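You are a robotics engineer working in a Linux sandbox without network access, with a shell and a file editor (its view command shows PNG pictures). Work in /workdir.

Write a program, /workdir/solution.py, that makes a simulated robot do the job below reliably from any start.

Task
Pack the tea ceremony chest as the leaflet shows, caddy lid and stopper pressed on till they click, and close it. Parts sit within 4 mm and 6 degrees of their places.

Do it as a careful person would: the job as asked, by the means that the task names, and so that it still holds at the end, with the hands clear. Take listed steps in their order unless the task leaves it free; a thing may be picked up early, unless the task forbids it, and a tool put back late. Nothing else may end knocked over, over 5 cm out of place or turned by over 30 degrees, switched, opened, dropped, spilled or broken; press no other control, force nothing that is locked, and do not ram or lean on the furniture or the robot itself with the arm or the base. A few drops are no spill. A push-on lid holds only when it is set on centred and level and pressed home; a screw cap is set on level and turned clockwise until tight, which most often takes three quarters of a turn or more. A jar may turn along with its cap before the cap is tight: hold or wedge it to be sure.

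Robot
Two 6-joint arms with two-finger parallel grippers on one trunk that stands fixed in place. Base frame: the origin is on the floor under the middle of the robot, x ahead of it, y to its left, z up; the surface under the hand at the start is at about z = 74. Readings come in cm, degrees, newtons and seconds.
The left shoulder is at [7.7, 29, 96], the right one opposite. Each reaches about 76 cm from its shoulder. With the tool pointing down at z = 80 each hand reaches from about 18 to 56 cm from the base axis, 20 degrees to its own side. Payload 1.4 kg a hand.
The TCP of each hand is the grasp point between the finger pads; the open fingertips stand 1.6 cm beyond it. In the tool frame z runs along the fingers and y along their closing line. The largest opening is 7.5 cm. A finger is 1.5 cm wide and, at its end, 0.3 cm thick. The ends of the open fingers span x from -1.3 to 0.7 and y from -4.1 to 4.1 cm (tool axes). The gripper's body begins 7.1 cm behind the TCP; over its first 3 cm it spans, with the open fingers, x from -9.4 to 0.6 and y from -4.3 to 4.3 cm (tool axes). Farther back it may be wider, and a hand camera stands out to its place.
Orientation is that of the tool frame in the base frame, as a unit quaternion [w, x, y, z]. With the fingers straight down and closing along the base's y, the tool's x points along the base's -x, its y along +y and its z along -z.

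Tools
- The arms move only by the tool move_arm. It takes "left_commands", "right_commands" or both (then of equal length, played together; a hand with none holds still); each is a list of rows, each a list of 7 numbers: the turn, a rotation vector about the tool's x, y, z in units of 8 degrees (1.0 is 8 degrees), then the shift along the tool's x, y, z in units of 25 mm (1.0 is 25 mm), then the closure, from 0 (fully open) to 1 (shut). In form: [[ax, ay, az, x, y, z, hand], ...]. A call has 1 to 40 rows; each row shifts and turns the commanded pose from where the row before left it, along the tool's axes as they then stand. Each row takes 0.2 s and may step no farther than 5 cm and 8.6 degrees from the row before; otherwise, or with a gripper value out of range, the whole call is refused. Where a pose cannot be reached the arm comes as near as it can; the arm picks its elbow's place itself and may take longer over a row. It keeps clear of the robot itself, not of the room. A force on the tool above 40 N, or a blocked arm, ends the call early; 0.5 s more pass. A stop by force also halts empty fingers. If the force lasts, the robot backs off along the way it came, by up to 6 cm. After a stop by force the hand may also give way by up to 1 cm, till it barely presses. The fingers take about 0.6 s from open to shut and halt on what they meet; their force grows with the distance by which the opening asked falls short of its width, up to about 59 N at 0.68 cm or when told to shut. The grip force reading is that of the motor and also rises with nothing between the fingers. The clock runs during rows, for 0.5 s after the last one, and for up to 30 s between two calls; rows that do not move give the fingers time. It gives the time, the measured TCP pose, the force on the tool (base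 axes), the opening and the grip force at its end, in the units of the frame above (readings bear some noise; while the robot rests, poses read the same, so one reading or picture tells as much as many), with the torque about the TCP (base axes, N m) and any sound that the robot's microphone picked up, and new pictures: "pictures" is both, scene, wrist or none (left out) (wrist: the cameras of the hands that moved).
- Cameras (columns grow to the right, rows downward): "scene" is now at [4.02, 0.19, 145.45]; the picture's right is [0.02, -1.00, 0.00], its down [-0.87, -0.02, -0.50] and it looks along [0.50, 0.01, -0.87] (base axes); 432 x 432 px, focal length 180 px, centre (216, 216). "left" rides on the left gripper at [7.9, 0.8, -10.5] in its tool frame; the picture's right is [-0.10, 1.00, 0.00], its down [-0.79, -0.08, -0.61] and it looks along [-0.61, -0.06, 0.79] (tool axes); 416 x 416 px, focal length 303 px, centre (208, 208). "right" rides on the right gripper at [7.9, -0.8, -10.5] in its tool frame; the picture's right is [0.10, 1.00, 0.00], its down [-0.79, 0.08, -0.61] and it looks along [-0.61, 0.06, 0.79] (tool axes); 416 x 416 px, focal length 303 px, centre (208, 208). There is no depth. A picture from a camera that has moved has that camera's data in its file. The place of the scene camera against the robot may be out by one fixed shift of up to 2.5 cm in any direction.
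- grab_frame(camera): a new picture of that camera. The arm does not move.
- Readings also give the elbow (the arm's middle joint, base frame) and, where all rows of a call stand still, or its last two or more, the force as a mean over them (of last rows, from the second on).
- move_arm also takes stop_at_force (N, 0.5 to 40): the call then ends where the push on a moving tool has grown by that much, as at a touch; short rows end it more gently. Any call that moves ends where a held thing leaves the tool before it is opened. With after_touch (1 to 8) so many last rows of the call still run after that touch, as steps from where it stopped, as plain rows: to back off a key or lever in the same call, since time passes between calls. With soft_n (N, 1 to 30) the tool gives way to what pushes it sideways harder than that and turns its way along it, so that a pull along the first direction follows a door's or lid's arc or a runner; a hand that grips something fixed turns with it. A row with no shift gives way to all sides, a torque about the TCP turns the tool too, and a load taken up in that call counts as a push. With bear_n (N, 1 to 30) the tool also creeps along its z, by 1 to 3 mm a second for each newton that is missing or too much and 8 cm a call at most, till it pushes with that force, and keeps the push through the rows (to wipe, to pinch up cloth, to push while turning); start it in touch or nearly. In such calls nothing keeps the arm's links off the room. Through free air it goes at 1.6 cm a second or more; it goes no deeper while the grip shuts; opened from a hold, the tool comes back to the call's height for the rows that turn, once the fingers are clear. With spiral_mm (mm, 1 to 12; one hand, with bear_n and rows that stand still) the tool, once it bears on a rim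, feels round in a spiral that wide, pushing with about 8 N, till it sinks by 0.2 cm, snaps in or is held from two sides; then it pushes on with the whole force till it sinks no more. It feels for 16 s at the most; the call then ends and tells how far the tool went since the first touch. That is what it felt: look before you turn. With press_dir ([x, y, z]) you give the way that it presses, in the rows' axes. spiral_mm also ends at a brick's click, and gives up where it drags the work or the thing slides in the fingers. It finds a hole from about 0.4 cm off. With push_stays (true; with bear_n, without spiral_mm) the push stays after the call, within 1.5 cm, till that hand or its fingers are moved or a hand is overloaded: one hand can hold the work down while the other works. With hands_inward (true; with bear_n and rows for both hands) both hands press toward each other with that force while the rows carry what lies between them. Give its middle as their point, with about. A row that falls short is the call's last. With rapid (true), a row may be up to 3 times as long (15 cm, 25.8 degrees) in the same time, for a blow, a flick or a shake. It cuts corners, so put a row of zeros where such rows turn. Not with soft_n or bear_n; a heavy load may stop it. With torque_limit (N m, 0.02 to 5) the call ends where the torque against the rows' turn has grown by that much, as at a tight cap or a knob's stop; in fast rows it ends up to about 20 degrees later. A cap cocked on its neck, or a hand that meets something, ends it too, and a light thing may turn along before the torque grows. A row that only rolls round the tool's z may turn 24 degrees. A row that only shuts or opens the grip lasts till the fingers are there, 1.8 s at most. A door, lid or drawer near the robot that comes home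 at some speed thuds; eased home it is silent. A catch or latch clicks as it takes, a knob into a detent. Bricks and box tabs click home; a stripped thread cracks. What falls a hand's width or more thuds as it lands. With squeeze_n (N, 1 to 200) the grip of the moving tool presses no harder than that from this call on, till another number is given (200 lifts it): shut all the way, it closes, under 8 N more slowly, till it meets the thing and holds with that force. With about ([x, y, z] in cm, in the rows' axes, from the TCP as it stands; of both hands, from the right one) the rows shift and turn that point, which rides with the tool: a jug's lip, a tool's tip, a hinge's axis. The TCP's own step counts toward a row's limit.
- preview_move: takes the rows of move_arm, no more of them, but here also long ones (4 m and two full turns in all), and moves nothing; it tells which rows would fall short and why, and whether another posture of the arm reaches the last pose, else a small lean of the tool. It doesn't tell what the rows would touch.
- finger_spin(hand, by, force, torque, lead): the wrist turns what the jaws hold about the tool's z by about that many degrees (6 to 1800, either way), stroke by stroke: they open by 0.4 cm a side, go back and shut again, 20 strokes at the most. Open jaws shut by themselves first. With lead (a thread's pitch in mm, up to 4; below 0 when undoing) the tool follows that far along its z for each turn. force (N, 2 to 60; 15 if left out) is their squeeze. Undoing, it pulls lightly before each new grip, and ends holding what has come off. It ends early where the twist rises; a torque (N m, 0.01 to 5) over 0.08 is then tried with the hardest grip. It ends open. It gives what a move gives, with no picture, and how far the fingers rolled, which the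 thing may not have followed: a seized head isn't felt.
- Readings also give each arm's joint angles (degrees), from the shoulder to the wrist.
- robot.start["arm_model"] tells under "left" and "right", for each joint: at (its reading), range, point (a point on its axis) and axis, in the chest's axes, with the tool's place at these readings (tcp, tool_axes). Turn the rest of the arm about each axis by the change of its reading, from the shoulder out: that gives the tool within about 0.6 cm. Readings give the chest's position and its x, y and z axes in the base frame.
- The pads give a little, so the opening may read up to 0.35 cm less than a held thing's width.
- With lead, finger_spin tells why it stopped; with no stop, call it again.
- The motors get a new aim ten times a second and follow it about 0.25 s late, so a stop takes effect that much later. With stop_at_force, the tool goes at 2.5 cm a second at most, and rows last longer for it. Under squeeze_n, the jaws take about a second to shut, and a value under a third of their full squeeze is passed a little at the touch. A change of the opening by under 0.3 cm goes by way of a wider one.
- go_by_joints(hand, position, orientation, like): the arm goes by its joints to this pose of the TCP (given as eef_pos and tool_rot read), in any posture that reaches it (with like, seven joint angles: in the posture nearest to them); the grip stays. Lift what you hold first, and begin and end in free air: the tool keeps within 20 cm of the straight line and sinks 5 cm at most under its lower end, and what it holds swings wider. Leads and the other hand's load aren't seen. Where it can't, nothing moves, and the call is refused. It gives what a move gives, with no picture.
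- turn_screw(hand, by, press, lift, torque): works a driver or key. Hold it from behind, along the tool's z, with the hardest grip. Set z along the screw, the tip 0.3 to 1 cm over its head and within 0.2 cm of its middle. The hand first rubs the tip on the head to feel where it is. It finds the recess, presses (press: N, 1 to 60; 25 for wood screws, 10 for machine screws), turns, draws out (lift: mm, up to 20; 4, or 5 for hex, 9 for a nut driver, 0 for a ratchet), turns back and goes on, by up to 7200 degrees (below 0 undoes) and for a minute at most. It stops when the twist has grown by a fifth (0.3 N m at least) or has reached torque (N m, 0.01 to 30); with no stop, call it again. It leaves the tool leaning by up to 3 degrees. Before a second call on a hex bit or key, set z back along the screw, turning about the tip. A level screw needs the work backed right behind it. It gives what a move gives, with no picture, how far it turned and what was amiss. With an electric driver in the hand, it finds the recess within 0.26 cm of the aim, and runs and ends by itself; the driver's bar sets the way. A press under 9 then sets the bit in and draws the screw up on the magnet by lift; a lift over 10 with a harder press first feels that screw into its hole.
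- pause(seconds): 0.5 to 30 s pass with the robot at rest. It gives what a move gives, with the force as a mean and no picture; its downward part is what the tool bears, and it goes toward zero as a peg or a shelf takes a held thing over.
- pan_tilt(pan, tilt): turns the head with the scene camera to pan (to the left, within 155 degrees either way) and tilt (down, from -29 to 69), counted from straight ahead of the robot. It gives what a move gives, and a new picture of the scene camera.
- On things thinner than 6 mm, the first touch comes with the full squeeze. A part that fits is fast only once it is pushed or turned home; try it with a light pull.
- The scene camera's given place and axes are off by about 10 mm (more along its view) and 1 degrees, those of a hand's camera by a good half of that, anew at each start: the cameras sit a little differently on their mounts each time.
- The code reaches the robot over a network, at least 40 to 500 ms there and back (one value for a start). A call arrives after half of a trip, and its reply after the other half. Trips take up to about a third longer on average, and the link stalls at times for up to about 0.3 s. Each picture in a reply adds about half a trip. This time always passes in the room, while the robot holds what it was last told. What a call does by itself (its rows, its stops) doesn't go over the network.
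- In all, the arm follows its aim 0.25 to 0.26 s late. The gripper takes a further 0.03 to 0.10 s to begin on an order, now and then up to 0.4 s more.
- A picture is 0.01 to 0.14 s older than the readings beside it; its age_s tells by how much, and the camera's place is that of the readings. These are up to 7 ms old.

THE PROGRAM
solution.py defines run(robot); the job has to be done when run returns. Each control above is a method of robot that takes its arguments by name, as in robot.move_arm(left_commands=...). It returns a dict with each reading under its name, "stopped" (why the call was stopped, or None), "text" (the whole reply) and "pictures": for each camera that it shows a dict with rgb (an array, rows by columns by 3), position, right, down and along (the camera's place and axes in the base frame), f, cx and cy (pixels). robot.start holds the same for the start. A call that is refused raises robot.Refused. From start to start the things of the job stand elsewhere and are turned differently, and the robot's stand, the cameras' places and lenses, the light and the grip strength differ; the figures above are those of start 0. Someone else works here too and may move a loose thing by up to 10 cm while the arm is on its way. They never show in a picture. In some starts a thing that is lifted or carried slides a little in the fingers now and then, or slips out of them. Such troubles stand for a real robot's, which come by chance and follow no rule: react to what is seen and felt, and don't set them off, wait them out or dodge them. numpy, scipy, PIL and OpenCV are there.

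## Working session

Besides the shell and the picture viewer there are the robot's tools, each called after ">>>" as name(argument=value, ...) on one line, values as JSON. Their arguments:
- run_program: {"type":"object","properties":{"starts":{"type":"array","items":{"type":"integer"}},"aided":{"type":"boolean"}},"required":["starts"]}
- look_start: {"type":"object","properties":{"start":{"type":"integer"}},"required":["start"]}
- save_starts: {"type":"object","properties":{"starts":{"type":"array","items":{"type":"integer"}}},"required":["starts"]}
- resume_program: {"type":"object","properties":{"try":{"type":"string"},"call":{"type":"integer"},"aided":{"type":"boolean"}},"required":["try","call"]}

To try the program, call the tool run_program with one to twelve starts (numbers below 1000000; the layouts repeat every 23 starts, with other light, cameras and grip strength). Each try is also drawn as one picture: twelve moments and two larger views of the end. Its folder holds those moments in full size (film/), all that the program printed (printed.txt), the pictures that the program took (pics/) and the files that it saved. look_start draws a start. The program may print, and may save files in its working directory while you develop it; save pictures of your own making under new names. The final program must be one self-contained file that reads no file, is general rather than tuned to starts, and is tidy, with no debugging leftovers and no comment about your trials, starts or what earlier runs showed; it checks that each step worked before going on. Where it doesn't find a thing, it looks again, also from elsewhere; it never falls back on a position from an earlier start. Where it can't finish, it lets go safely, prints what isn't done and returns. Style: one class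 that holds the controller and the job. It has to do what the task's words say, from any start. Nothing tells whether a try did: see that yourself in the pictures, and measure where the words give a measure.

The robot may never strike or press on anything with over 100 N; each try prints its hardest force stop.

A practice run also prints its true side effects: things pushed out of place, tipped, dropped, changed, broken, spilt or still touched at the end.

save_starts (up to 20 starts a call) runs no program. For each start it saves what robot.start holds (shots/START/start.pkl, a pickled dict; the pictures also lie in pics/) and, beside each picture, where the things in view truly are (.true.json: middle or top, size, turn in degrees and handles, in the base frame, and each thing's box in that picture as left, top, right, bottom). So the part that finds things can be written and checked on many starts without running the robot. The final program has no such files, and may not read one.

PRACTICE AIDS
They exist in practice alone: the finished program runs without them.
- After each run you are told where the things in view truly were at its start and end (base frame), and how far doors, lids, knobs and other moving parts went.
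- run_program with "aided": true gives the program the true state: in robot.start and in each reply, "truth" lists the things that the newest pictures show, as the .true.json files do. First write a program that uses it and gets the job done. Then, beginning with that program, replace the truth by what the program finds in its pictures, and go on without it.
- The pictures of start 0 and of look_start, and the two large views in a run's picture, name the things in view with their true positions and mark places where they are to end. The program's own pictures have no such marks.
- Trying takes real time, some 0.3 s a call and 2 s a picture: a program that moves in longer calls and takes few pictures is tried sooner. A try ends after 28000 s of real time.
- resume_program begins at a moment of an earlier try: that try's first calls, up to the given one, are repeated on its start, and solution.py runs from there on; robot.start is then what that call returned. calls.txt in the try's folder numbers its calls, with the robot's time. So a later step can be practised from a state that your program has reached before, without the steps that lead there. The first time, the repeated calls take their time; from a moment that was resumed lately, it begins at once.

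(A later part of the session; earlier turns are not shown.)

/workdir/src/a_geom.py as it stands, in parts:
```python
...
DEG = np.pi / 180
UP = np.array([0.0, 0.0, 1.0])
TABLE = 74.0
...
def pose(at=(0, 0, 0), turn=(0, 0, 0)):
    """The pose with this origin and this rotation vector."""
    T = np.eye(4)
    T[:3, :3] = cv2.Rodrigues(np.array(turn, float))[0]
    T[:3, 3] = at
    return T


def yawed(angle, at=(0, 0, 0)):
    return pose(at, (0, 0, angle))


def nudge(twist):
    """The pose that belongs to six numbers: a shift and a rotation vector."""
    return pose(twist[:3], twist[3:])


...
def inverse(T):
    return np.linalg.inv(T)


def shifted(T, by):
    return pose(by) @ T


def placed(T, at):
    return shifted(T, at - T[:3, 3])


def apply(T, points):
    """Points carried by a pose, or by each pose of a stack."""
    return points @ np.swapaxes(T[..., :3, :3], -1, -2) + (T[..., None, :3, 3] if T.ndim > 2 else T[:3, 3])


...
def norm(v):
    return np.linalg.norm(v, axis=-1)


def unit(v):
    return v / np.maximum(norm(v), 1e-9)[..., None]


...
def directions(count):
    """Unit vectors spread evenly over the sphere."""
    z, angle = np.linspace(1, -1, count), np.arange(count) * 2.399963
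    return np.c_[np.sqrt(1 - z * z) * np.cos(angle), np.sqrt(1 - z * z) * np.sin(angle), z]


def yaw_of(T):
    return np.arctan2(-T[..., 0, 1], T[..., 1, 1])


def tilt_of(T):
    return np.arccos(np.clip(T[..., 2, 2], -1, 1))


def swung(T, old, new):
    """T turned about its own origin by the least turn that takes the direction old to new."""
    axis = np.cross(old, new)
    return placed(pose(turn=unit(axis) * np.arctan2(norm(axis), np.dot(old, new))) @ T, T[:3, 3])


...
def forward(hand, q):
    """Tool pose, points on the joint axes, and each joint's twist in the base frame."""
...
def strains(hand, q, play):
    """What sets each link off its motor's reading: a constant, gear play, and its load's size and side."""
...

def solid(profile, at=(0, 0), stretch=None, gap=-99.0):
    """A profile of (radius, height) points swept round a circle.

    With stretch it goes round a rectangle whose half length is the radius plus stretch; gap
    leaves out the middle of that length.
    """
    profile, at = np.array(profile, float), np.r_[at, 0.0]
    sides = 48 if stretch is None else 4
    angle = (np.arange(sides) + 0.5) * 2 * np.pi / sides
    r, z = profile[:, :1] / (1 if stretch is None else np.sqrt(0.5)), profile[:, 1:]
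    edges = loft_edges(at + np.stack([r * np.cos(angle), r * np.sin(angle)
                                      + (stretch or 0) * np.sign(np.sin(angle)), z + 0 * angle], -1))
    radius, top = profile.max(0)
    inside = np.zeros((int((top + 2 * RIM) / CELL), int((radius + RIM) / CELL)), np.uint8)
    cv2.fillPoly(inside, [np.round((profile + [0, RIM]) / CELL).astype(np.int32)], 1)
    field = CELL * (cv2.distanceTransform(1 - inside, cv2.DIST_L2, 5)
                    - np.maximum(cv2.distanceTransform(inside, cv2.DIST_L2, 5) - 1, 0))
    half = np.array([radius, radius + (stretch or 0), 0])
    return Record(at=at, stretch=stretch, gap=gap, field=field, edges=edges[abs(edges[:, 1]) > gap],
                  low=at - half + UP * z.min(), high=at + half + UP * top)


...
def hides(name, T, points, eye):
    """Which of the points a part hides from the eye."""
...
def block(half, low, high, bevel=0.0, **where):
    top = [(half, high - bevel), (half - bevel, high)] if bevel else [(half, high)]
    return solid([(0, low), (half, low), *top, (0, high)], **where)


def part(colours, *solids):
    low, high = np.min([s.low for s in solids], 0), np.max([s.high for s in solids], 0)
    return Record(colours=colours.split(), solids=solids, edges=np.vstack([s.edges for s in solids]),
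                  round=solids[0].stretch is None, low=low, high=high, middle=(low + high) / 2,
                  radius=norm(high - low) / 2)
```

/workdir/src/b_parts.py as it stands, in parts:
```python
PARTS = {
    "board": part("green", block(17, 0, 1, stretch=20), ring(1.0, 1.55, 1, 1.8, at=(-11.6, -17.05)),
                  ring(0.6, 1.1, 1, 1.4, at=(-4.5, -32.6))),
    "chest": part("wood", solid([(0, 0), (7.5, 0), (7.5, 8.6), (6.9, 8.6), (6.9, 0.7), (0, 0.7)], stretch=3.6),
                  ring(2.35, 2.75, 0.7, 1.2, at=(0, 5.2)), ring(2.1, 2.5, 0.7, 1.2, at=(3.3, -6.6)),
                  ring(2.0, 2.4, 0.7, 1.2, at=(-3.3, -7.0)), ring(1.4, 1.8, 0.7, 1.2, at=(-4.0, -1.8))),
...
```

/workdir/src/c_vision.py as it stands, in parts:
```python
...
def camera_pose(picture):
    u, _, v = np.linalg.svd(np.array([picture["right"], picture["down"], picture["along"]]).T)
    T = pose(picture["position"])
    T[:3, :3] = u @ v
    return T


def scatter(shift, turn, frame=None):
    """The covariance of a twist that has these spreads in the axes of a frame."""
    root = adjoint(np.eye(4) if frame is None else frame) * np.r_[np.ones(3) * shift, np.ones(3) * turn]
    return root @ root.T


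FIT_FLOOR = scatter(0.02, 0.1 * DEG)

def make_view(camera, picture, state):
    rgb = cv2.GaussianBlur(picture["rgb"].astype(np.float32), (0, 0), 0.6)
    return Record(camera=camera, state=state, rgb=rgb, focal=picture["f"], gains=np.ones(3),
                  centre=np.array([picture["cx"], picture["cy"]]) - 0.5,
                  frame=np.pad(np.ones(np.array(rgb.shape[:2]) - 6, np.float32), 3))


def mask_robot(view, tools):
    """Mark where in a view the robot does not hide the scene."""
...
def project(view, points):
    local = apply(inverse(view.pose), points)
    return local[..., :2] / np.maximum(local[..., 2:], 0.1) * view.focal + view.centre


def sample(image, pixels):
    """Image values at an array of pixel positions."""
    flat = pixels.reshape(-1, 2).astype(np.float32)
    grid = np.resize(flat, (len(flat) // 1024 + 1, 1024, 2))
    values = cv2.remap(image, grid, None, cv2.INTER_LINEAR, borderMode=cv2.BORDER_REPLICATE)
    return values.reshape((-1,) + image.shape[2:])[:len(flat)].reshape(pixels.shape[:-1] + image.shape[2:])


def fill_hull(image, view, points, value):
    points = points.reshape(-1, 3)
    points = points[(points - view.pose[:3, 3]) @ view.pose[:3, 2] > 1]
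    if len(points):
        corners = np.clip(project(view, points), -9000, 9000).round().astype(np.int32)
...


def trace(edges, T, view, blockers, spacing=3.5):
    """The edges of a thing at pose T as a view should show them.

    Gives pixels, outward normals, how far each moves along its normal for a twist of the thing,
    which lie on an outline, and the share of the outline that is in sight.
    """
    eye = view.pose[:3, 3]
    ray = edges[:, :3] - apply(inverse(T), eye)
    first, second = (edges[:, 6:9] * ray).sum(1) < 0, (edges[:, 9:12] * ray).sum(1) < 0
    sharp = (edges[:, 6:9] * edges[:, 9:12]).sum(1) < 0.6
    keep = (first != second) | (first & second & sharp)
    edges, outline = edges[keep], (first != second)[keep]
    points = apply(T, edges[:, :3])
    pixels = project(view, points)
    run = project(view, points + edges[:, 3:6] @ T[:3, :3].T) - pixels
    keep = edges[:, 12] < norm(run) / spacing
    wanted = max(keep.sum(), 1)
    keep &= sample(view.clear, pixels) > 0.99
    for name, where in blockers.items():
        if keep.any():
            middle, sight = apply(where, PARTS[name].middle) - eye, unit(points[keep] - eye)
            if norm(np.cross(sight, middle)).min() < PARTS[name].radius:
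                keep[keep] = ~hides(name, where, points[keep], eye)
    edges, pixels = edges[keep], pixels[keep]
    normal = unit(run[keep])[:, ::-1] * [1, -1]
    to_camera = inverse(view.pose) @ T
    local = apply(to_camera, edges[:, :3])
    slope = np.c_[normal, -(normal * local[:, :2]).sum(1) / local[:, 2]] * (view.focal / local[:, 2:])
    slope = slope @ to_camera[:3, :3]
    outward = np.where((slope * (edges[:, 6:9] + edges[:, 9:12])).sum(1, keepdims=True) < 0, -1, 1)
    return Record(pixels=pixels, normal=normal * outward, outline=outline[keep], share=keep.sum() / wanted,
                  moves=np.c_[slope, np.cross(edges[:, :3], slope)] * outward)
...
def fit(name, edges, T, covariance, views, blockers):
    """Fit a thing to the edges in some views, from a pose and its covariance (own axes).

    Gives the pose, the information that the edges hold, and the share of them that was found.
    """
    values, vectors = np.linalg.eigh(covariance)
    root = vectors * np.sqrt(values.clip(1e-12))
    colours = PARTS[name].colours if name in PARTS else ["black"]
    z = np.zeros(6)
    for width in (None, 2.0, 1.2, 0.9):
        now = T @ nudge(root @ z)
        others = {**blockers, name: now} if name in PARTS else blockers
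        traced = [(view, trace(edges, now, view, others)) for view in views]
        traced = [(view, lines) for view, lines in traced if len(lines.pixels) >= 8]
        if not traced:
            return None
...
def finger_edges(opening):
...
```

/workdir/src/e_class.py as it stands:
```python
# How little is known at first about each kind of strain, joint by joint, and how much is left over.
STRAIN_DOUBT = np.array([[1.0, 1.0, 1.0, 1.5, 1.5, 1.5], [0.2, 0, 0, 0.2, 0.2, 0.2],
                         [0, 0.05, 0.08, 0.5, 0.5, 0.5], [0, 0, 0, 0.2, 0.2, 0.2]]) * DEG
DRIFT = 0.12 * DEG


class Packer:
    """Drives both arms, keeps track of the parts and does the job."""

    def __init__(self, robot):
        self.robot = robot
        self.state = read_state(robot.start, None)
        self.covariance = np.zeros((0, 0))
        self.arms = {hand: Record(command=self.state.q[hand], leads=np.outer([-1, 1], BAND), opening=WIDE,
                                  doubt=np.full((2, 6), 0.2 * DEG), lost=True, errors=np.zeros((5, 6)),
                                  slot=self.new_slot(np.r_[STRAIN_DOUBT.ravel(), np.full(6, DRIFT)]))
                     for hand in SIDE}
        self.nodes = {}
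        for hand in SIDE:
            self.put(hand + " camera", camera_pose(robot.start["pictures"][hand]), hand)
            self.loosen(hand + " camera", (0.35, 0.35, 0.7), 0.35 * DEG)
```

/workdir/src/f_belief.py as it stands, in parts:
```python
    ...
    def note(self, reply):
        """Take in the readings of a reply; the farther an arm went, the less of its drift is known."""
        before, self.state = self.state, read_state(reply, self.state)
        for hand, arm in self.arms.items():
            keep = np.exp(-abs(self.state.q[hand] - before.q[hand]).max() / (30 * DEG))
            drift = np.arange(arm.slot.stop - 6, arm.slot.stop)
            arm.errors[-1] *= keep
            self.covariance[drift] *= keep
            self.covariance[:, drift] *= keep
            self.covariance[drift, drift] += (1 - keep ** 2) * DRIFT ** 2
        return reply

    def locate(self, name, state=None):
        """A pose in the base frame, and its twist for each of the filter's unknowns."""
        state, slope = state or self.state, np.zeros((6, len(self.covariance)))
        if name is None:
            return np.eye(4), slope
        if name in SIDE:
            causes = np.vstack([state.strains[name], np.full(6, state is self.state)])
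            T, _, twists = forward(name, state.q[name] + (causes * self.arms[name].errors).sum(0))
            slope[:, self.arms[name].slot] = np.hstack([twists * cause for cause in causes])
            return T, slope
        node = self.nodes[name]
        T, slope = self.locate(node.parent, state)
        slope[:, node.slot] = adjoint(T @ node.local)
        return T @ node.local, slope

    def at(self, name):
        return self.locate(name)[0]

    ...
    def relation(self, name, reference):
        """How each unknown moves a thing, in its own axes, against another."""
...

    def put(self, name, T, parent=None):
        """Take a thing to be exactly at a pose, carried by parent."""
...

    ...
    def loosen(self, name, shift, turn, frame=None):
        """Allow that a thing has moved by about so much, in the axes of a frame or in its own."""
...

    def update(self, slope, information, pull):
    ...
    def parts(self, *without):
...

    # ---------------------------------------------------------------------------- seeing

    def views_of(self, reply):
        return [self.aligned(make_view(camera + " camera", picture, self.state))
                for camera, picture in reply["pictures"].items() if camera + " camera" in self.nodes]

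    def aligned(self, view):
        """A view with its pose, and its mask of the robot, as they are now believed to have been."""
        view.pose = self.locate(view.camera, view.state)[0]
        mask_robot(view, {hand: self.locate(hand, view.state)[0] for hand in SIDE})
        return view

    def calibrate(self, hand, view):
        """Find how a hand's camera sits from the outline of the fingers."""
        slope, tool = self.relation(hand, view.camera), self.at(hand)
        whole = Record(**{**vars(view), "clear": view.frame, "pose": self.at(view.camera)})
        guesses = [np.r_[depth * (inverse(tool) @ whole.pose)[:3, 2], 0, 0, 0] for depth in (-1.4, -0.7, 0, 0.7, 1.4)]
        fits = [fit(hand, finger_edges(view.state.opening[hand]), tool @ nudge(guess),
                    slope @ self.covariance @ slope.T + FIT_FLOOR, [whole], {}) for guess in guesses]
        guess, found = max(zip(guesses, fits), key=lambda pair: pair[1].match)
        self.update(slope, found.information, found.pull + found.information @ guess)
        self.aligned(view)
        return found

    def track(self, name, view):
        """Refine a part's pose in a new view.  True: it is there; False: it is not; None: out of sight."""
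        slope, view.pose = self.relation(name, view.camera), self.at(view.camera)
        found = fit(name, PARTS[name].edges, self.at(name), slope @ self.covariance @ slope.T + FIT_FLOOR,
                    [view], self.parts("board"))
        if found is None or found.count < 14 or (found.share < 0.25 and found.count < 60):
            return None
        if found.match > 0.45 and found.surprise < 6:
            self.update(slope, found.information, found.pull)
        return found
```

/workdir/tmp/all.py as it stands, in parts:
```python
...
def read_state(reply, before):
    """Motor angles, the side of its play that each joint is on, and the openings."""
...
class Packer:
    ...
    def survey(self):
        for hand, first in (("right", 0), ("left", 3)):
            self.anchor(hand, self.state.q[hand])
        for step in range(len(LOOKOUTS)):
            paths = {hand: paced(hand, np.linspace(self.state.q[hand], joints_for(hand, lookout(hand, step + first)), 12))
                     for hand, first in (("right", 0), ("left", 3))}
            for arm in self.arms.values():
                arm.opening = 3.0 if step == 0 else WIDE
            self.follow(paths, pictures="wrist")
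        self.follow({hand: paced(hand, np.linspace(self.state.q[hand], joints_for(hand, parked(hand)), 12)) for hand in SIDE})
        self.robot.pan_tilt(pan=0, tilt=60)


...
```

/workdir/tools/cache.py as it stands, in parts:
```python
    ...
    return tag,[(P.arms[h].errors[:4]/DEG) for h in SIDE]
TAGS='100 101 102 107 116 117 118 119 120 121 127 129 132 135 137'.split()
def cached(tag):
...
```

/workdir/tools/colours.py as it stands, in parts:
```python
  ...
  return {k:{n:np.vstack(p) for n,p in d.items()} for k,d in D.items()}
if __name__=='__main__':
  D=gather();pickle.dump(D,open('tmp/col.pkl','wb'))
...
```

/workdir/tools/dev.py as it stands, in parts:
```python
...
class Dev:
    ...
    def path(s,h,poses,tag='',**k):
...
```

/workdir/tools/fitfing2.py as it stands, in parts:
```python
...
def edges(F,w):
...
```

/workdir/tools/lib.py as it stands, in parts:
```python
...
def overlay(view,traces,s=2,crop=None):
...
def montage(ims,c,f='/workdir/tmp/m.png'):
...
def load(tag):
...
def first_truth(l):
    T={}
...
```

View /workdir/tmp/m.png

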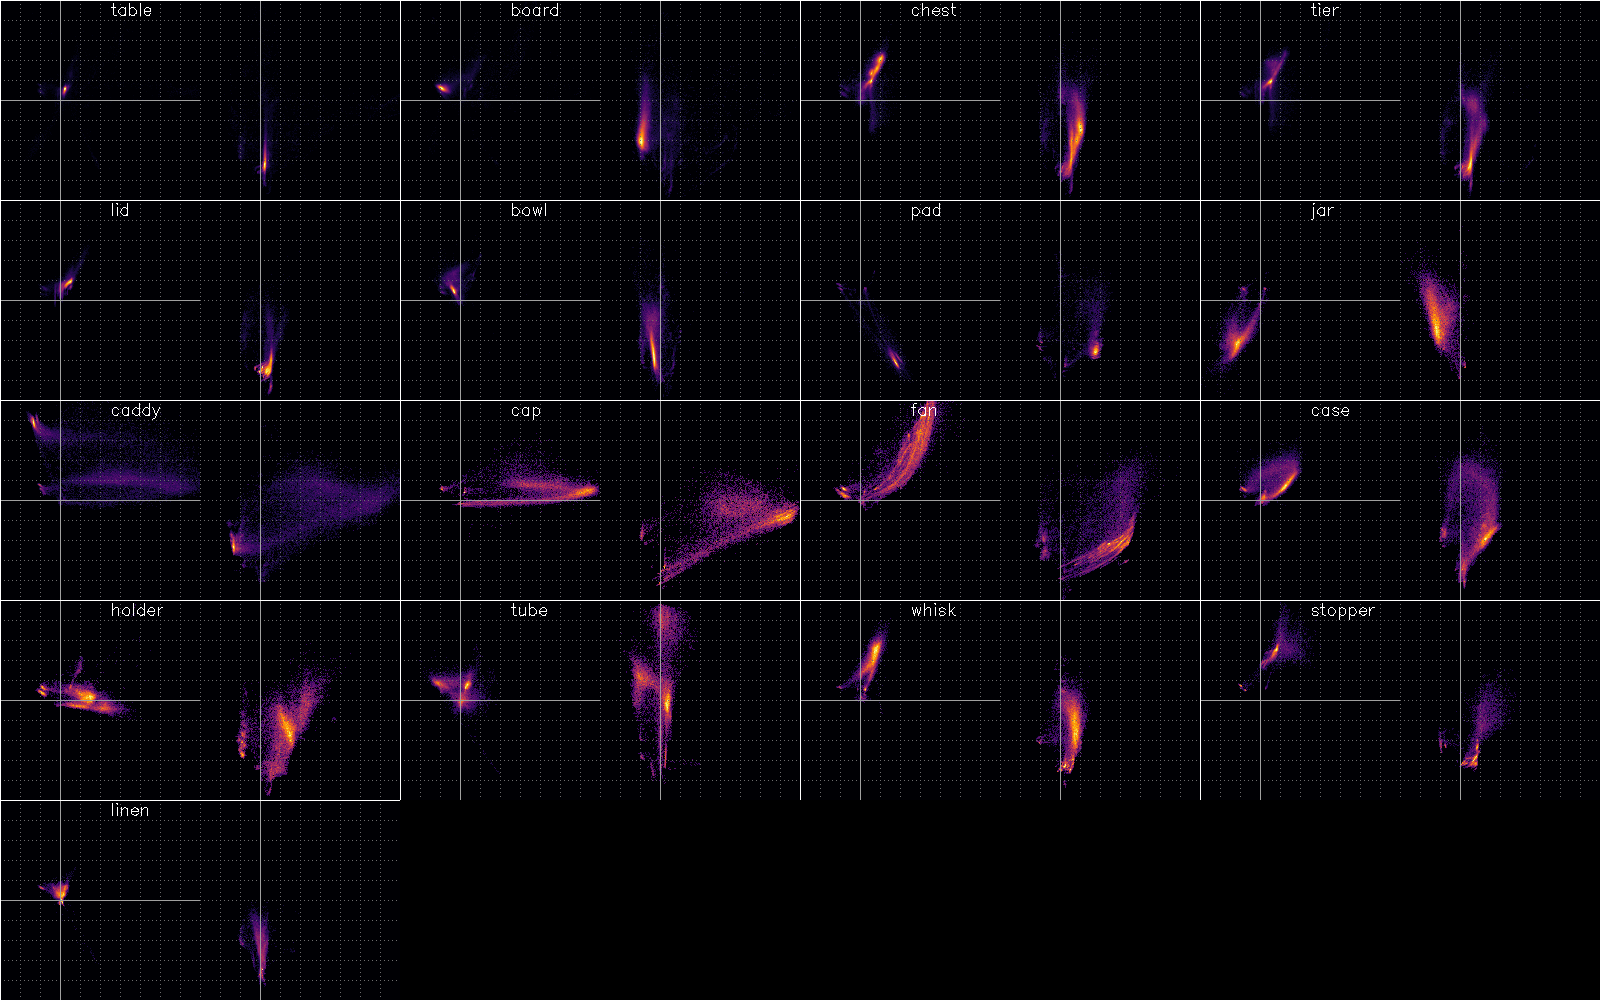

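```bash
cd /workdir && cat > src/c_colour.py <<'E'
# Ranges of log red/green, log blue/green and log brightness, once the board has BOARD_COLOUR.
BOARD_COLOUR = np.array([103.0, 124.0, 109.0])
COLOURS = {
    "green": [(-0.35, -0.09), (-0.30, 0.02), (3.0, 5.2)],
    "wood": [(-0.03, 0.35), (-0.65, -0.03), (3.2, 9.0)],
    "celadon": [(-0.13, -0.02), (-0.26, 0.02), (4.1, 9.0)],
    "purple": [(0.12, 0.70), (0.22, 1.20), (2.5, 9.0)],
    "blue": [(-0.70, -0.02), (0.12, 1.20), (2.5, 9.0)],
    "tea": [(-0.50, -0.05), (-1.50, -0.45), (3.0, 9.0)],
    "red": [(0.55, 3.00), (-0.30, 0.08), (2.5, 9.0)],
    "orange": [(0.40, 1.00), (-1.80, -0.26), (3.0, 9.0)],
    "brown": [(0.14, 0.48), (-0.42, -0.07), (2.8, 5.0)],
    "pink": [(0.14, 0.75), (-0.10, 0.18), (3.0, 9.0)],
    "black": [(-0.40, 0.35), (-0.35, 0.35), (0.0, 3.6)],
    "grey": [(-0.12, 0.15), (-0.25, 0.25), (0.0, 4.5)],
    "straw": [(0.00, 0.50), (-1.20, -0.36), (3.4, 9.0)],
    "white": [(-0.06, 0.07), (-0.07, 0.12), (4.3, 9.0)],
}


def likeness(rgb, colours):
    """How well pixels agree with any of some named colours, in 0..1."""
    r, g, b = np.moveaxis(np.log(rgb + 8, dtype=np.float32), -1, 0)
    measures = (r - g, 0.04), (b - g, 0.04), ((r + g + b) / 3, 0.5)
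    margins = [np.min([np.minimum(value - low, high - value) / soft
                       for (value, soft), (low, high) in zip(measures, COLOURS[colour])], 0) for colour in colours]
    return np.clip(0.5 + np.max(margins, 0), 0, 1)


def white_balance(views):
    """Gains that give the green board its standard colour in one camera's views."""
    rgb = np.vstack([flatten(view, view.rgb, TABLE)[flatten(view, view.clear, TABLE) > 0.9] for view in views])
    r, g, b = np.log(rgb + 8).T
    green = (r + b - 2 * g < -0.22) & (r - g < -0.03) & (b - g > -0.35) & (g > 4)
    return BOARD_COLOUR / np.median(rgb[green], 0) if green.sum() > 200 else np.ones(3)


E
cat > src/c_where.py <<'E'
# The map of the table on which parts are searched: rows run along x and columns along y.
MAP_CORNER = np.array([16.0, -78.0])
MAP_CELL = 0.3
MAP_SHAPE = (216, 512)


def flatten(view, image, height):
    """An image of a view, laid out on the map as if all it shows were at one height."""
    x, y, z, origin = inverse(view.pose)[:3].T
    plane = np.c_[MAP_CELL * y, MAP_CELL * x, origin + MAP_CORNER[0] * x + MAP_CORNER[1] * y + height * z]
    lens = np.array([[view.focal, 0, view.centre[0]], [0, view.focal, view.centre[1]], [0, 0, 1]])
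    flat = cv2.warpPerspective(image, lens @ plane, MAP_SHAPE[::-1], flags=cv2.INTER_LINEAR | cv2.WARP_INVERSE_MAP)
    rows, columns = np.ogrid[:MAP_SHAPE[0], :MAP_SHAPE[1]]
    flat[plane[2, 0] * columns + plane[2, 1] * rows + plane[2, 2] < 3] = 0
    return flat


def blurred(image, size):
    return cv2.GaussianBlur(image, (0, 0), size / MAP_CELL)


def summits(score, count, apart):
    """The highest cells of a map that lie some way apart."""
    tops = np.argwhere((score == cv2.dilate(score, np.ones((int(2 * apart / MAP_CELL),) * 2))) & (score > 0))
    return [tuple(cell) for cell in sorted(tops, key=lambda cell: -score[tuple(cell)])[:count]]


def rectangle_guesses(name, views, images, height):
    """Poses at which the straight edges of some images, laid out at a height, frame a part."""
    total, seen = 0, 0.7
    for view, image in zip(views, images):
        flat = np.atleast_3d(flatten(view, image, height))
        clear = cv2.erode(flatten(view, view.clear, height), np.ones((3, 3)))
        dx, dy = np.gradient(flat, axis=(0, 1))
        doubled = ((dx + 1j * dy) ** 2).sum(-1)
        total, seen = total + clear * doubled / (abs(doubled) + 300), seen + clear
    field = total / seen
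    scores, yaws = [], np.arange(-90, 90, 3) * DEG
    half = PARTS[name].high[:2] / MAP_CELL
    span = np.arange(-int(norm(half)) - 4, int(norm(half)) + 5)
    for yaw in yaws:
        local = (span[:, None] + 1j * span) * np.exp(-1j * yaw)
        x, y = abs(local.real) - half[0], abs(local.imag) - half[1]
        frame = np.sign(x - y) * np.exp(-0.5 * (np.maximum(x, y) / (0.03 * half[1])) ** 2)
        scores.append(cv2.filter2D((field * np.exp(-2j * yaw)).real.astype(np.float32), -1, frame.astype(np.float32),
                                   borderType=cv2.BORDER_CONSTANT))
    best = np.argmax(scores, 0)
    return [yawed(yaws[best[cell]], np.r_[MAP_CORNER + np.array(cell) * MAP_CELL, height])
            for cell in summits(np.max(scores, 0), 4, 1.0)]


def unexplained(view, known):
    """Where a view shows neither the robot nor a known part."""
    free = np.ones_like(view.clear)
    for name, T in known.items():
        for body in PARTS[name].solids[name == "board":]:
            fill_hull(free, view, apply(T, body.edges[::3, :3]), 0)
    return view.clear * cv2.erode(free, np.ones((5, 5)))


def colour_spots(name, views, known, wanted):
    """Points that look like a part in all views, each with the heading of its patch's long side."""
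    shape, layers = PARTS[name], []
    masks = [unexplained(view, known) for view in views]
    images = [np.dstack([mask * likeness(view.rgb * view.gains, shape.colours), mask])
              for view, mask in zip(views, masks)]
    heights = TABLE + np.array([0.9, 1.9, 3.0, 4.5, 6.0, 8.0, 11.0])
    for height in heights:
        like, seen = np.moveaxis(sum(flatten(view, image, height) for view, image in zip(views, images)), -1, 0)
        near, far = (blurred(like, size) / (blurred(seen, size) + 0.8) for size in (0.4 * shape.high[0], 1.5 * shape.high[0] + 1))
        layers.append((near - far) * wanted * (1 if height < TABLE + 1 + shape.high[2] else 0.6))
    score, spots = np.max(layers, 0), []
    for cell in summits(score, 5, 2.0):
        level = np.argmax([layer[cell] for layer in layers])
        patches = cv2.connectedComponents((layers[level] > 0.4 * score[cell]).astype(np.uint8))[1]
        patch = np.argwhere(patches == patches[cell]).astype(np.float32)
        middle, sides, angle = cv2.minAreaRect(patch)
        if score[cell] > 0.03:
            spots.append((np.r_[MAP_CORNER + np.array(middle) * MAP_CELL, heights[level]],
                          (angle + 90 * (sides[0] > sides[1])) * DEG, score[cell]))
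    return spots


def about_middle(name, middle, turn):
    """The pose of a part that has its middle at a point and is turned like another pose."""
    return placed(turn, middle - turn[:3, :3] @ PARTS[name].middle)


def colour_share(name, T, views, known):
    """How much of a part at a pose has its colours in the views."""
    points = apply(T, 0.8 * (PARTS[name].edges[::17, :3] - PARTS[name].middle) + PARTS[name].middle)
    like, seen = 0, 1e-6
    for view in views:
        pixels = project(view, points)
        clear = (sample(view.clear, pixels) > 0.99) & ~hidden(points, view.pose[:3, 3], known)
        like, seen = like + clear @ likeness(sample(view.rgb, pixels) * view.gains, PARTS[name].colours), seen + clear.sum()
    return like / seen


def best_pose(name, guesses, shift, turn, views, known):
    """Fit a part from several guesses, and the best of them again."""
    middle, fits = pose(PARTS[name].middle), []
    for keep, narrow in ((4, 1.0), (2, 0.5), (1, 0.25)):
        fits = [fit(name, PARTS[name].edges, T, scatter(shift, turn, middle) * narrow ** 2, views, known) for T in guesses]
        fits = [found for found in fits if found is not None]
        for found in fits:
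            found.colour = colour_share(name, found.pose, views, known)
            found.score = found.match * found.count / (found.count + 15) * min(1, 0.5 + 1.5 * found.colour)
        fits = sorted(fits, key=lambda found: -found.score)[:keep]
        guesses = [found.pose for found in fits]
    return fits


E
python - <<'E'
s=open('src/c_vision.py').read()
a=s.index('    for name, where in blockers.items():');b=s.index('    edges, pixels = edges[keep]')
s=s[:a]+'    keep[keep] = ~hidden(points[keep], eye, blockers)\n'+s[b:]
s=s.replace('def trace(edges','''def hidden(points, eye, blockers):
    """Which of the points any of some parts hides from the eye."""
    result, sight = np.zeros(len(points), bool), unit(points - eye)
    for name, T in blockers.items():
        middle = apply(T, PARTS[name].middle) - eye
        near = ~result & (middle @ middle - (sight @ middle) ** 2 < PARTS[name].radius ** 2)
        if near.any():
            result[near] = hides(name, T, points[near], eye)
    return result


def trace(edges''').replace('["black"]','["grey"]')
s=s.replace("    keep &= sample(view.clear, pixels) > 0.99\n","    keep &= (sample(view.clear, pixels) > 0.99) & ((points - eye) @ view.pose[:3, 2] > 2)\n")
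open('src/c_vision.py','w').write(s)
s=open('src/b_parts.py').read()
s=s.replace('''block(17, 0, 1, stretch=20), ring''','''block(17, 0, 1, stretch=20, looks=[(0, 0.99), (17, 1), (0, 1.01)]),
                  ring''')
open('src/b_parts.py','w').write(s)
s=open('src/a_geom.py').read()
s=s.replace("stretch=None, gap=-99.0):","stretch=None, gap=-99.0, looks=None):").replace("    leaves out the middle of that length.\n","    leaves out the middle of that length.  Looks is another profile to take the visible edges from.\n")
s=s.replace("    r, z = profile[:, :1] / (1 if stretch is None else np.sqrt(0.5)), profile[:, 1:]\n","    r, z = (np.array(looks or profile) / (1 if stretch is None else np.sqrt(0.5), 1)).T[..., None]\n").replace("UP * z.min()","UP * profile[:, 1].min()")
open('src/a_geom.py','w').write(s)
s=open('src/e_class.py').read()
s=s.replace("[[1.0, 1.0, 1.0, 1.5, 1.5, 1.5], [0.2, 0, 0, 0.2, 0.2, 0.2],\n                         [0, 0.05, 0.08, 0.5, 0.5, 0.5], [0, 0, 0, 0.2, 0.2, 0.2]]) * DEG","[[0.9, 1.8, 1.5, 2.0, 1.5, 2.1], [0.1, 0, 0, 0.15, 0.12, 0.12],\n                         [0, 0.05, 0.08, 0.5, 0.5, 0.5], [0, 0, 0, 0.15, 0.15, 0.15]]) * DEG\nSTRAIN_USUAL = np.outer([0, -0.13, -0.02, -0.13, 0], np.ones(6)) * DEG").replace("errors=np.zeros((5, 6))","errors=STRAIN_USUAL.copy()")
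s=s.replace("self.nodes = {}\n","self.nodes, self.gains = {}, {}\n").replace('''            self.put(hand + " camera", camera_pose(robot.start["pictures"][hand]), hand)
''','''            mount = inverse(forward(hand, self.state.q[hand])[0]) @ camera_pose(robot.start["pictures"][hand])
            self.put(hand + " camera", self.at(hand) @ mount, hand)
''')
open('src/e_class.py','w').write(s)
s=open('src/f_belief.py').read()
s=s.replace('''        """Take in the readings of a reply; the farther an arm went, the less of its drift is known."""
        before, self.state = self.state, read_state(reply, self.state)
''','''        self.advance(read_state(reply, self.state))
        return reply

    def advance(self, state):
        """Pass on to other readings; the farther an arm went, the less of its drift is known."""
        before, self.state = self.state, state
''').replace("DRIFT ** 2\n        return reply\n","DRIFT ** 2\n")
s=s.replace('''    def locate(self, name, state=None):''','''    def locate(self, name):''').replace("state, slope = state or self.state, np.zeros","slope = np.zeros").replace("np.vstack([state.strains[name], np.full(6, state is self.state)])","np.vstack([self.state.strains[name], np.ones(6)])").replace("forward(name, state.q[name] +","forward(name, self.state.q[name] +").replace("self.locate(node.parent, state)","self.locate(node.parent)")
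s=s[:s.index('    # ---------------------------------------------------------------------------- seeing')]
open('src/f_belief.py','w').write(s)
open('src/f_seeing.py','w').write('''    # ---------------------------------------------------------------------------- seeing

    def views_of(self, reply):
        return [self.aligned(make_view(hand, reply["pictures"][hand], self.state))
                for hand in SIDE if hand in (reply.get("pictures") or {})]

    def aligned(self, view):
        """A view with its pose, colours and mask of the robot as they are now believed to have been."""
        self.advance(view.state)
        view.pose, view.gains = self.at(view.camera), self.gains.get(view.hand, view.gains)
        mask_robot(view, {hand: self.at(hand) for hand in SIDE})
        return view

    def calibrate(self, view):
        """Find how a hand's camera sits from the outline of the fingers."""
        whole = Record(**{**vars(self.aligned(view)), "clear": view.frame})
        slope, tool = self.relation(view.hand, view.camera), self.at(view.hand)
        guesses = [np.r_[depth * (inverse(tool) @ view.pose)[:3, 2], 0, 0, 0] for depth in (-1.4, -0.7, 0, 0.7, 1.4)]
        fits = [fit(view.hand, finger_edges(view.state.opening[view.hand]), tool @ nudge(guess),
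                    slope @ self.covariance @ slope.T + FIT_FLOOR, [whole], {}) for guess in guesses]
        guess, found = max(zip(guesses, fits), key=lambda pair: pair[1].match)
        self.update(slope, found.information, found.pull + found.information @ guess)

    def track(self, name, view):
        """Refine a part's pose in a view.  True: it is there; False: it is not; None: out of sight."""
        slope, view.pose = self.relation(name, view.camera), self.at(view.camera)
        found = fit(name, PARTS[name].edges, self.at(name), slope @ self.covariance @ slope.T + FIT_FLOOR,
                    [view], self.parts())
        self.last = found
        if found is None or found.count < 14 or (found.share < 0.25 and found.count < 60):
            return None
        if found.match < 0.45 or found.surprise > 6:
            return False
        self.update(slope, found.information, found.pull)
        view.pose = self.at(view.camera)
        return True

    def review(self, views, names):
        """Go through earlier views again and fit these parts in each."""
        now = self.state
        for view in views:
            self.aligned(view)
            for name in names:
                self.track(name, view)
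        self.advance(now)

    def find_board(self, reply):
        view = make_view("scene", reply["pictures"]["scene"], self.state)
        mask_robot(view, {hand: self.at(hand) for hand in SIDE})
        view.gains = white_balance([view])
        guesses = rectangle_guesses("board", [view], [100 * likeness(view.rgb * view.gains, ["green"])], TABLE + 1)
        if guesses and colour_share("board", shifted(guesses[0], -UP), [view], {}) > 0.2:
            self.put("board", shifted(guesses[0], -UP))
            self.loosen("board", (1.5, 1.5, 0), (0, 0, 2 * DEG))

    def support(self, point):
        """The height of the table or the board under a point."""
        return TABLE + (abs(apply(inverse(self.at("board")), point)[..., :2]) < PARTS["board"].high[:2]).all(-1)

    def find(self, name, views, near=None):
        """Search some views for a part, anywhere or near a point, and take up its pose."""
        shape, known, fits = PARTS[name], self.parts(name), []

        def best_views(point):
            ball = point + 0.7 * shape.high[0] * directions(20) * (1, 1, 0.3)
            worth = [((sample(view.clear, project(view, ball)) > 0.99) & ~hidden(ball, view.pose[:3, 3], known)).mean()
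                     / norm(point - view.pose[:3, 3]) for view in views]
            return [views[k] for k in np.argsort(worth)[::-1][:4] if worth[k] > 0.4 * max(worth)]

        if name in RIMS:
            for T in rectangle_guesses(name, views, [view.rgb for view in views], TABLE + 0.7 + RIMS[name]):
                if all(norm((T - known[box])[:2, 3]) > 12 for box in RIMS if box in known):
                    fits += best_pose(name, [shifted(T, -UP * RIMS[name])], 0.6, 2 * DEG, best_views(T[:3, 3]), known)
        else:
            cells = MAP_CORNER + MAP_CELL * np.moveaxis(np.indices(MAP_SHAPE), 0, -1)
            on_table = (abs(cells - self.at("board")[:2, 3] - (5, 0)) < (28, 62)).all(-1)
            wanted = on_table & (near is None or norm(cells - near[:2]) < 15)
            for point, yaw, sc in colour_spots(name, views, known, wanted):
                some = best_views(point)
                standing = np.r_[point[:2], self.support(point)]
                new = best_pose(name, [yawed(yaw, standing)], (0.7, 0.7, 0.2), (DEG, DEG, 3 * DEG), some, known)
                if not new or new[0].score < 0.62:
                    turns = ([swung(np.eye(4), UP, axis + 1e-6) for axis in directions(36)] if shape.round
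                             else [yawed(yaw) @ pose(turn=(0, roll * DEG, 0)) for roll in (-25, 0, 25)])
                    middle = np.r_[point[:2], max(standing[2] + min(shape.high[0], shape.middle[2]), point[2] - 1.5)]
                    new += best_pose(name, [about_middle(name, middle, turn) for turn in turns], 0.8,
                                     14 * DEG if shape.round else (4 * DEG, 10 * DEG, 3 * DEG), some, known)
                for f in new: f.sc = sc
                fits += new
                if fits and max(found.score for found in fits) > 0.55:
                    break
        self.fits = fits
        found = max(fits, key=lambda found: found.score, default=None)
        if found is None or found.score < 0.35:
            return False
        self.put(name, found.pose)
        self.loosen(name, 0.2, 2 * DEG if shape.round else 0.5 * DEG, found.pose @ pose(shape.middle))
        return True

''')
s=open('src/c_vision.py').read()
s=s.replace("def make_view(camera, picture","def make_view(hand, picture").replace('Record(camera=camera, state=state, rgb=rgb, focal=picture["f"], gains=np.ones(3),','Record(hand=hand, camera=hand + " camera", state=state, rgb=rgb, focal=picture["f"], gains=np.ones(3),\n                  pose=camera_pose(picture),')
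open('src/c_vision.py','w').write(s)
s=open('src/b_parts.py').read()
s=s.rstrip()+'''

# The wooden boxes, each with the height of its upper rim.
RIMS = {"chest": 8.6, "tier": 3.2, "lid": 1.2}


'''
open('src/b_parts.py','w').write(s)
E
cat > tools/t_find.py <<'E'
from lib import *
TAGS='100 101 102 107 116 117 118 119 120 121 127 129 132 135 137'.split()
def survey(tag,small=True):
    l=load(tag);P=Packer(Record(start=l[0][2]));V=[];t0=time.time()
    for i,(c,k,r) in enumerate(l):
        if i: P.note(r)
        vs=P.views_of(r)
        for v in vs: v.i=i
        V+=vs
        if c=='pan_tilt': P.find_board(r);break
    tr=first_truth(l[:i+1]);out=[tag]
    def err(n):
        T=P.at(n);t=tr.get(n)
        if not t: return n+'?'
        e=apply(T,PARTS[n].middle)-t['centre'];dt=tilt_of(T)/DEG-t['tilt'];dy=0 if PARTS[n].round else (yaw_of(T)/DEG-t['yaw'])%180-90
        return e,dt,dy
    out.append('b0 %s %.1f'%(err('board')[0][:2].round(1),err('board')[2]))
    for h in SIDE: P.gains[h]=white_balance([v for v in V if v.hand==h])
    now=P.state
    for v in V[:4]: P.calibrate(v)
    P.review(V,['board']);out.append('b1 %s %.1f'%(err('board')[0][:2].round(1),err('board')[2]))
    for n in list(PARTS)[1:]:
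        if n not in RIMS and not small: break
        ok=P.find(n,V)
        if ok:
            f=max(P.fits,key=lambda f:f.score)
            if n=='lid': P.review(V,list(P.parts()))
            elif n not in RIMS: pass
            e=err(n)
            if isinstance(e,str) or norm(e[0])>.6 or abs(e[1])>6 or abs(e[2])>3: out.append('\n    BAD %s %s dt%.0f dy%.0f m%.2f c%.2f s%.2f'%(n,e[0],e[1],e[2],f.match,f.colour,f.score))
            else: out.append('%s%.0f'%(n[:3],100*f.score))
        else: out.append('\n    MISS %s %s'%(n,['%.2f/%.2f'%(f.match,f.colour) for f in P.fits][:4]))
    out.append('%.0fs'%(time.time()-t0))
    return P,V,' '.join(sorted(out,key=lambda s:s[0]=='\n'))
def one(tag): return survey(tag,'big' not in os.environ)[2]
if __name__=='__main__':
    from multiprocessing import Pool
    for o in Pool(2).imap(one,sys.argv[1:] or TAGS): print(o,flush=True)
E
big=1 python tools/t_find.py
```

```text
100 b0 [-2.7 -2.1] 0.0 b1 [ 0.3 -0.2] 0.8 tie50 lid38 7s 
    MISS chest ['0.24/0.90', '0.14/0.93', '0.13/0.96', '0.15/0.89']
101 b0 [ 2.9 -0. ] -2.0 b1 [1.3 0.7] 1.7 6s 
    BAD chest [1.85 0.05 0.34] dt1 dy1 m0.41 c0.90 s0.41 
    BAD tier [ 0.74 -0.56 -0.87] dt2 dy0 m0.41 c0.95 s0.41 
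    MISS lid ['0.22/0.76', '0.20/0.74']
102 b0 [0.  1.5] 0.0 b1 [-0.5 -0.4] -1.0 7s 
    MISS chest ['0.29/0.90', '0.20/0.95', '0.20/0.76', '0.19/0.92'] 
    MISS tier ['0.19/1.00', '0.20/0.98', '0.33/0.92', '0.18/0.99'] 
    BAD lid [18.94 26.22 -0.19] dt2 dy-0 m0.39 c0.96 s0.38
107 b0 [0.1 1.4] 0.0 b1 [-1.5  0.5] 0.3 che37 6s 
    BAD tier [-1.08  0.67 -0.01] dt2 dy0 m0.48 c0.92 s0.47 
    MISS lid ['0.31/1.00', '0.16/0.20']
116 b0 [0.6 1.9] 0.0 b1 [-0.2  0.3] -0.0 che38 tie52 lid40 8s
117 b0 [0.3 3.1] 0.0 b1 [ 0.7 -0. ] -1.4 6s 
    MISS chest ['0.30/0.86', '0.26/0.87', '0.25/0.87', '0.14/0.95'] 
    BAD tier [ 1.58 -1.51  0.2 ] dt2 dy-2 m0.47 c0.93 s0.47 
    MISS lid ['0.35/0.91']
118 b0 [-0.3 -2. ] 0.0 b1 [ 0.6 -0.8] -1.2 6s 
    MISS chest ['0.26/0.88', '0.19/0.92', '0.14/0.93', '0.14/0.82'] 
    BAD tier [-2.91  0.63  0.36] dt1 dy-3 m0.37 c0.91 s0.36 
    MISS lid ['0.29/1.00', '0.26/0.97']
119 b0 [3.1 1. ] -2.0 b1 [-0.1  0.5] 0.3 7s 
    MISS chest ['0.33/0.89', '0.12/0.95', '0.12/0.88', '0.12/0.94'] 
    BAD tier [ 0.31 -0.96 -0.14] dt2 dy-1 m0.36 c0.94 s0.36 
    BAD lid [-0.26 -1.13  0.02] dt3 dy0 m0.39 c1.00 s0.38
120 b0 [0.6 0.3] -1.0 b1 [ 1.2 -1. ] -1.3 6s 
    BAD chest [ 2.06 -0.22 -0.13] dt0 dy-1 m0.35 c0.89 s0.35 
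    BAD tier [ 2.05 -1.01 -0.26] dt1 dy-2 m0.39 c0.94 s0.39 
    MISS lid ['0.33/0.90', '0.27/0.28']
121 b0 [-1.4  0.6] 0.0 b1 [-0.3  0.3] 0.5 6s 
    MISS chest ['0.28/0.90', '0.14/0.79', '0.19/0.66', '0.20/0.93'] 
    BAD tier [-1.08  1.02 -1.15] dt2 dy0 m0.38 c0.97 s0.37 
    MISS lid ['0.30/0.99', '0.17/0.70', '0.22/0.17']
127 b0 [-1.9 -0.8] -2.0 b1 [-0.2  0.1] -0.0 tie52 lid54 8s 
    BAD chest [0.03 0.56 0.45] dt0 dy0 m0.47 c0.90 s0.47
129 b0 [0.1 2. ] 0.0 b1 [0.3 0.4] 0.3 lid37 7s 
    MISS chest ['0.34/0.91', '0.19/0.77', '0.16/0.85', '0.19/0.88'] 
    BAD tier [ 1.17  0.47 -0.29] dt0 dy0 m0.59 c0.93 s0.58
132 b0 [-2.9  1.7] 0.0 b1 [-1.1  0.2] 0.4 6s 
    BAD chest [-0.08  0.86 -1.27] dt1 dy1 m0.45 c0.92 s0.45 
    BAD tier [-1.47  1.31 -0.68] dt2 dy1 m0.35 c0.95 s0.35 
    MISS lid ['0.33/1.00', '0.18/0.18']
135 b0 [1.  0.2] 0.0 b1 [0.  1.1] 1.1 7s 
    BAD chest [0.14 1.82 0.11] dt1 dy0 m0.38 c0.83 s0.38 
    MISS tier ['0.35/0.63', '0.17/0.39', '0.15/0.46', '0.15/0.95'] 
    BAD lid [18.55 26.51 -2.07] dt2 dy0 m0.39 c0.79 s0.37
137 b0 [-0.2  0.5] 0.0 b1 [-0.3 -0.6] -0.4 lid36 6s 
    MISS chest ['0.31/0.92', '0.28/0.91', '0.26/0.77', '0.27/0.65'] 
    BAD tier [ 0.48  0.12 -0.47] dt2 dy-0 m0.41 c0.94 s0.40
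```

```bash
cd /workdir && cat > /tmp/g.py <<'E'
import sys;sys.path.insert(0,'/workdir/tools')
from t_find import *
ims=[];old=Packer.track
def tr(P,n,v):
    a=trace(PARTS[n].edges,P.at(n),v,{});a.outline[:]=0;r=old(P,n,v);f=P.last
    if n=='board' and len(ims)<12:
        print(v.i,v.hand,r,f and (round(f.match,2),round(f.surprise,1),f.count));ims.append(overlay(v,[a,trace(PARTS[n].edges,P.at(n) if r or not f else f.pose,v,{})],1)[::-1,::-1])
    return r
Packer.track=tr
survey('101',False);montage(ims,4)
E
python /tmp/g.py
```

```text
0 left False (np.float64(0.34), np.float64(2.3), 191)
0 right False (np.float64(0.41), np.float64(2.2), 286)
3 left False (np.float64(0.32), np.float64(1.1), 79)
3 right False (np.float64(0.35), np.float64(2.1), 118)
4 left None None
4 right False (np.float64(0.3), np.float64(1.8), 214)
5 left True (np.float64(0.64), np.float64(1.5), 101)
5 right True (np.float64(0.55), np.float64(2.1), 291)
6 left True (np.float64(0.51), np.float64(2.1), 116)
6 right True (np.float64(0.62), np.float64(3.1), 131)
7 left False (np.float64(0.25), np.float64(1.6), 112)
7 right None (np.float64(0.87), np.float64(1.5), 43)
```

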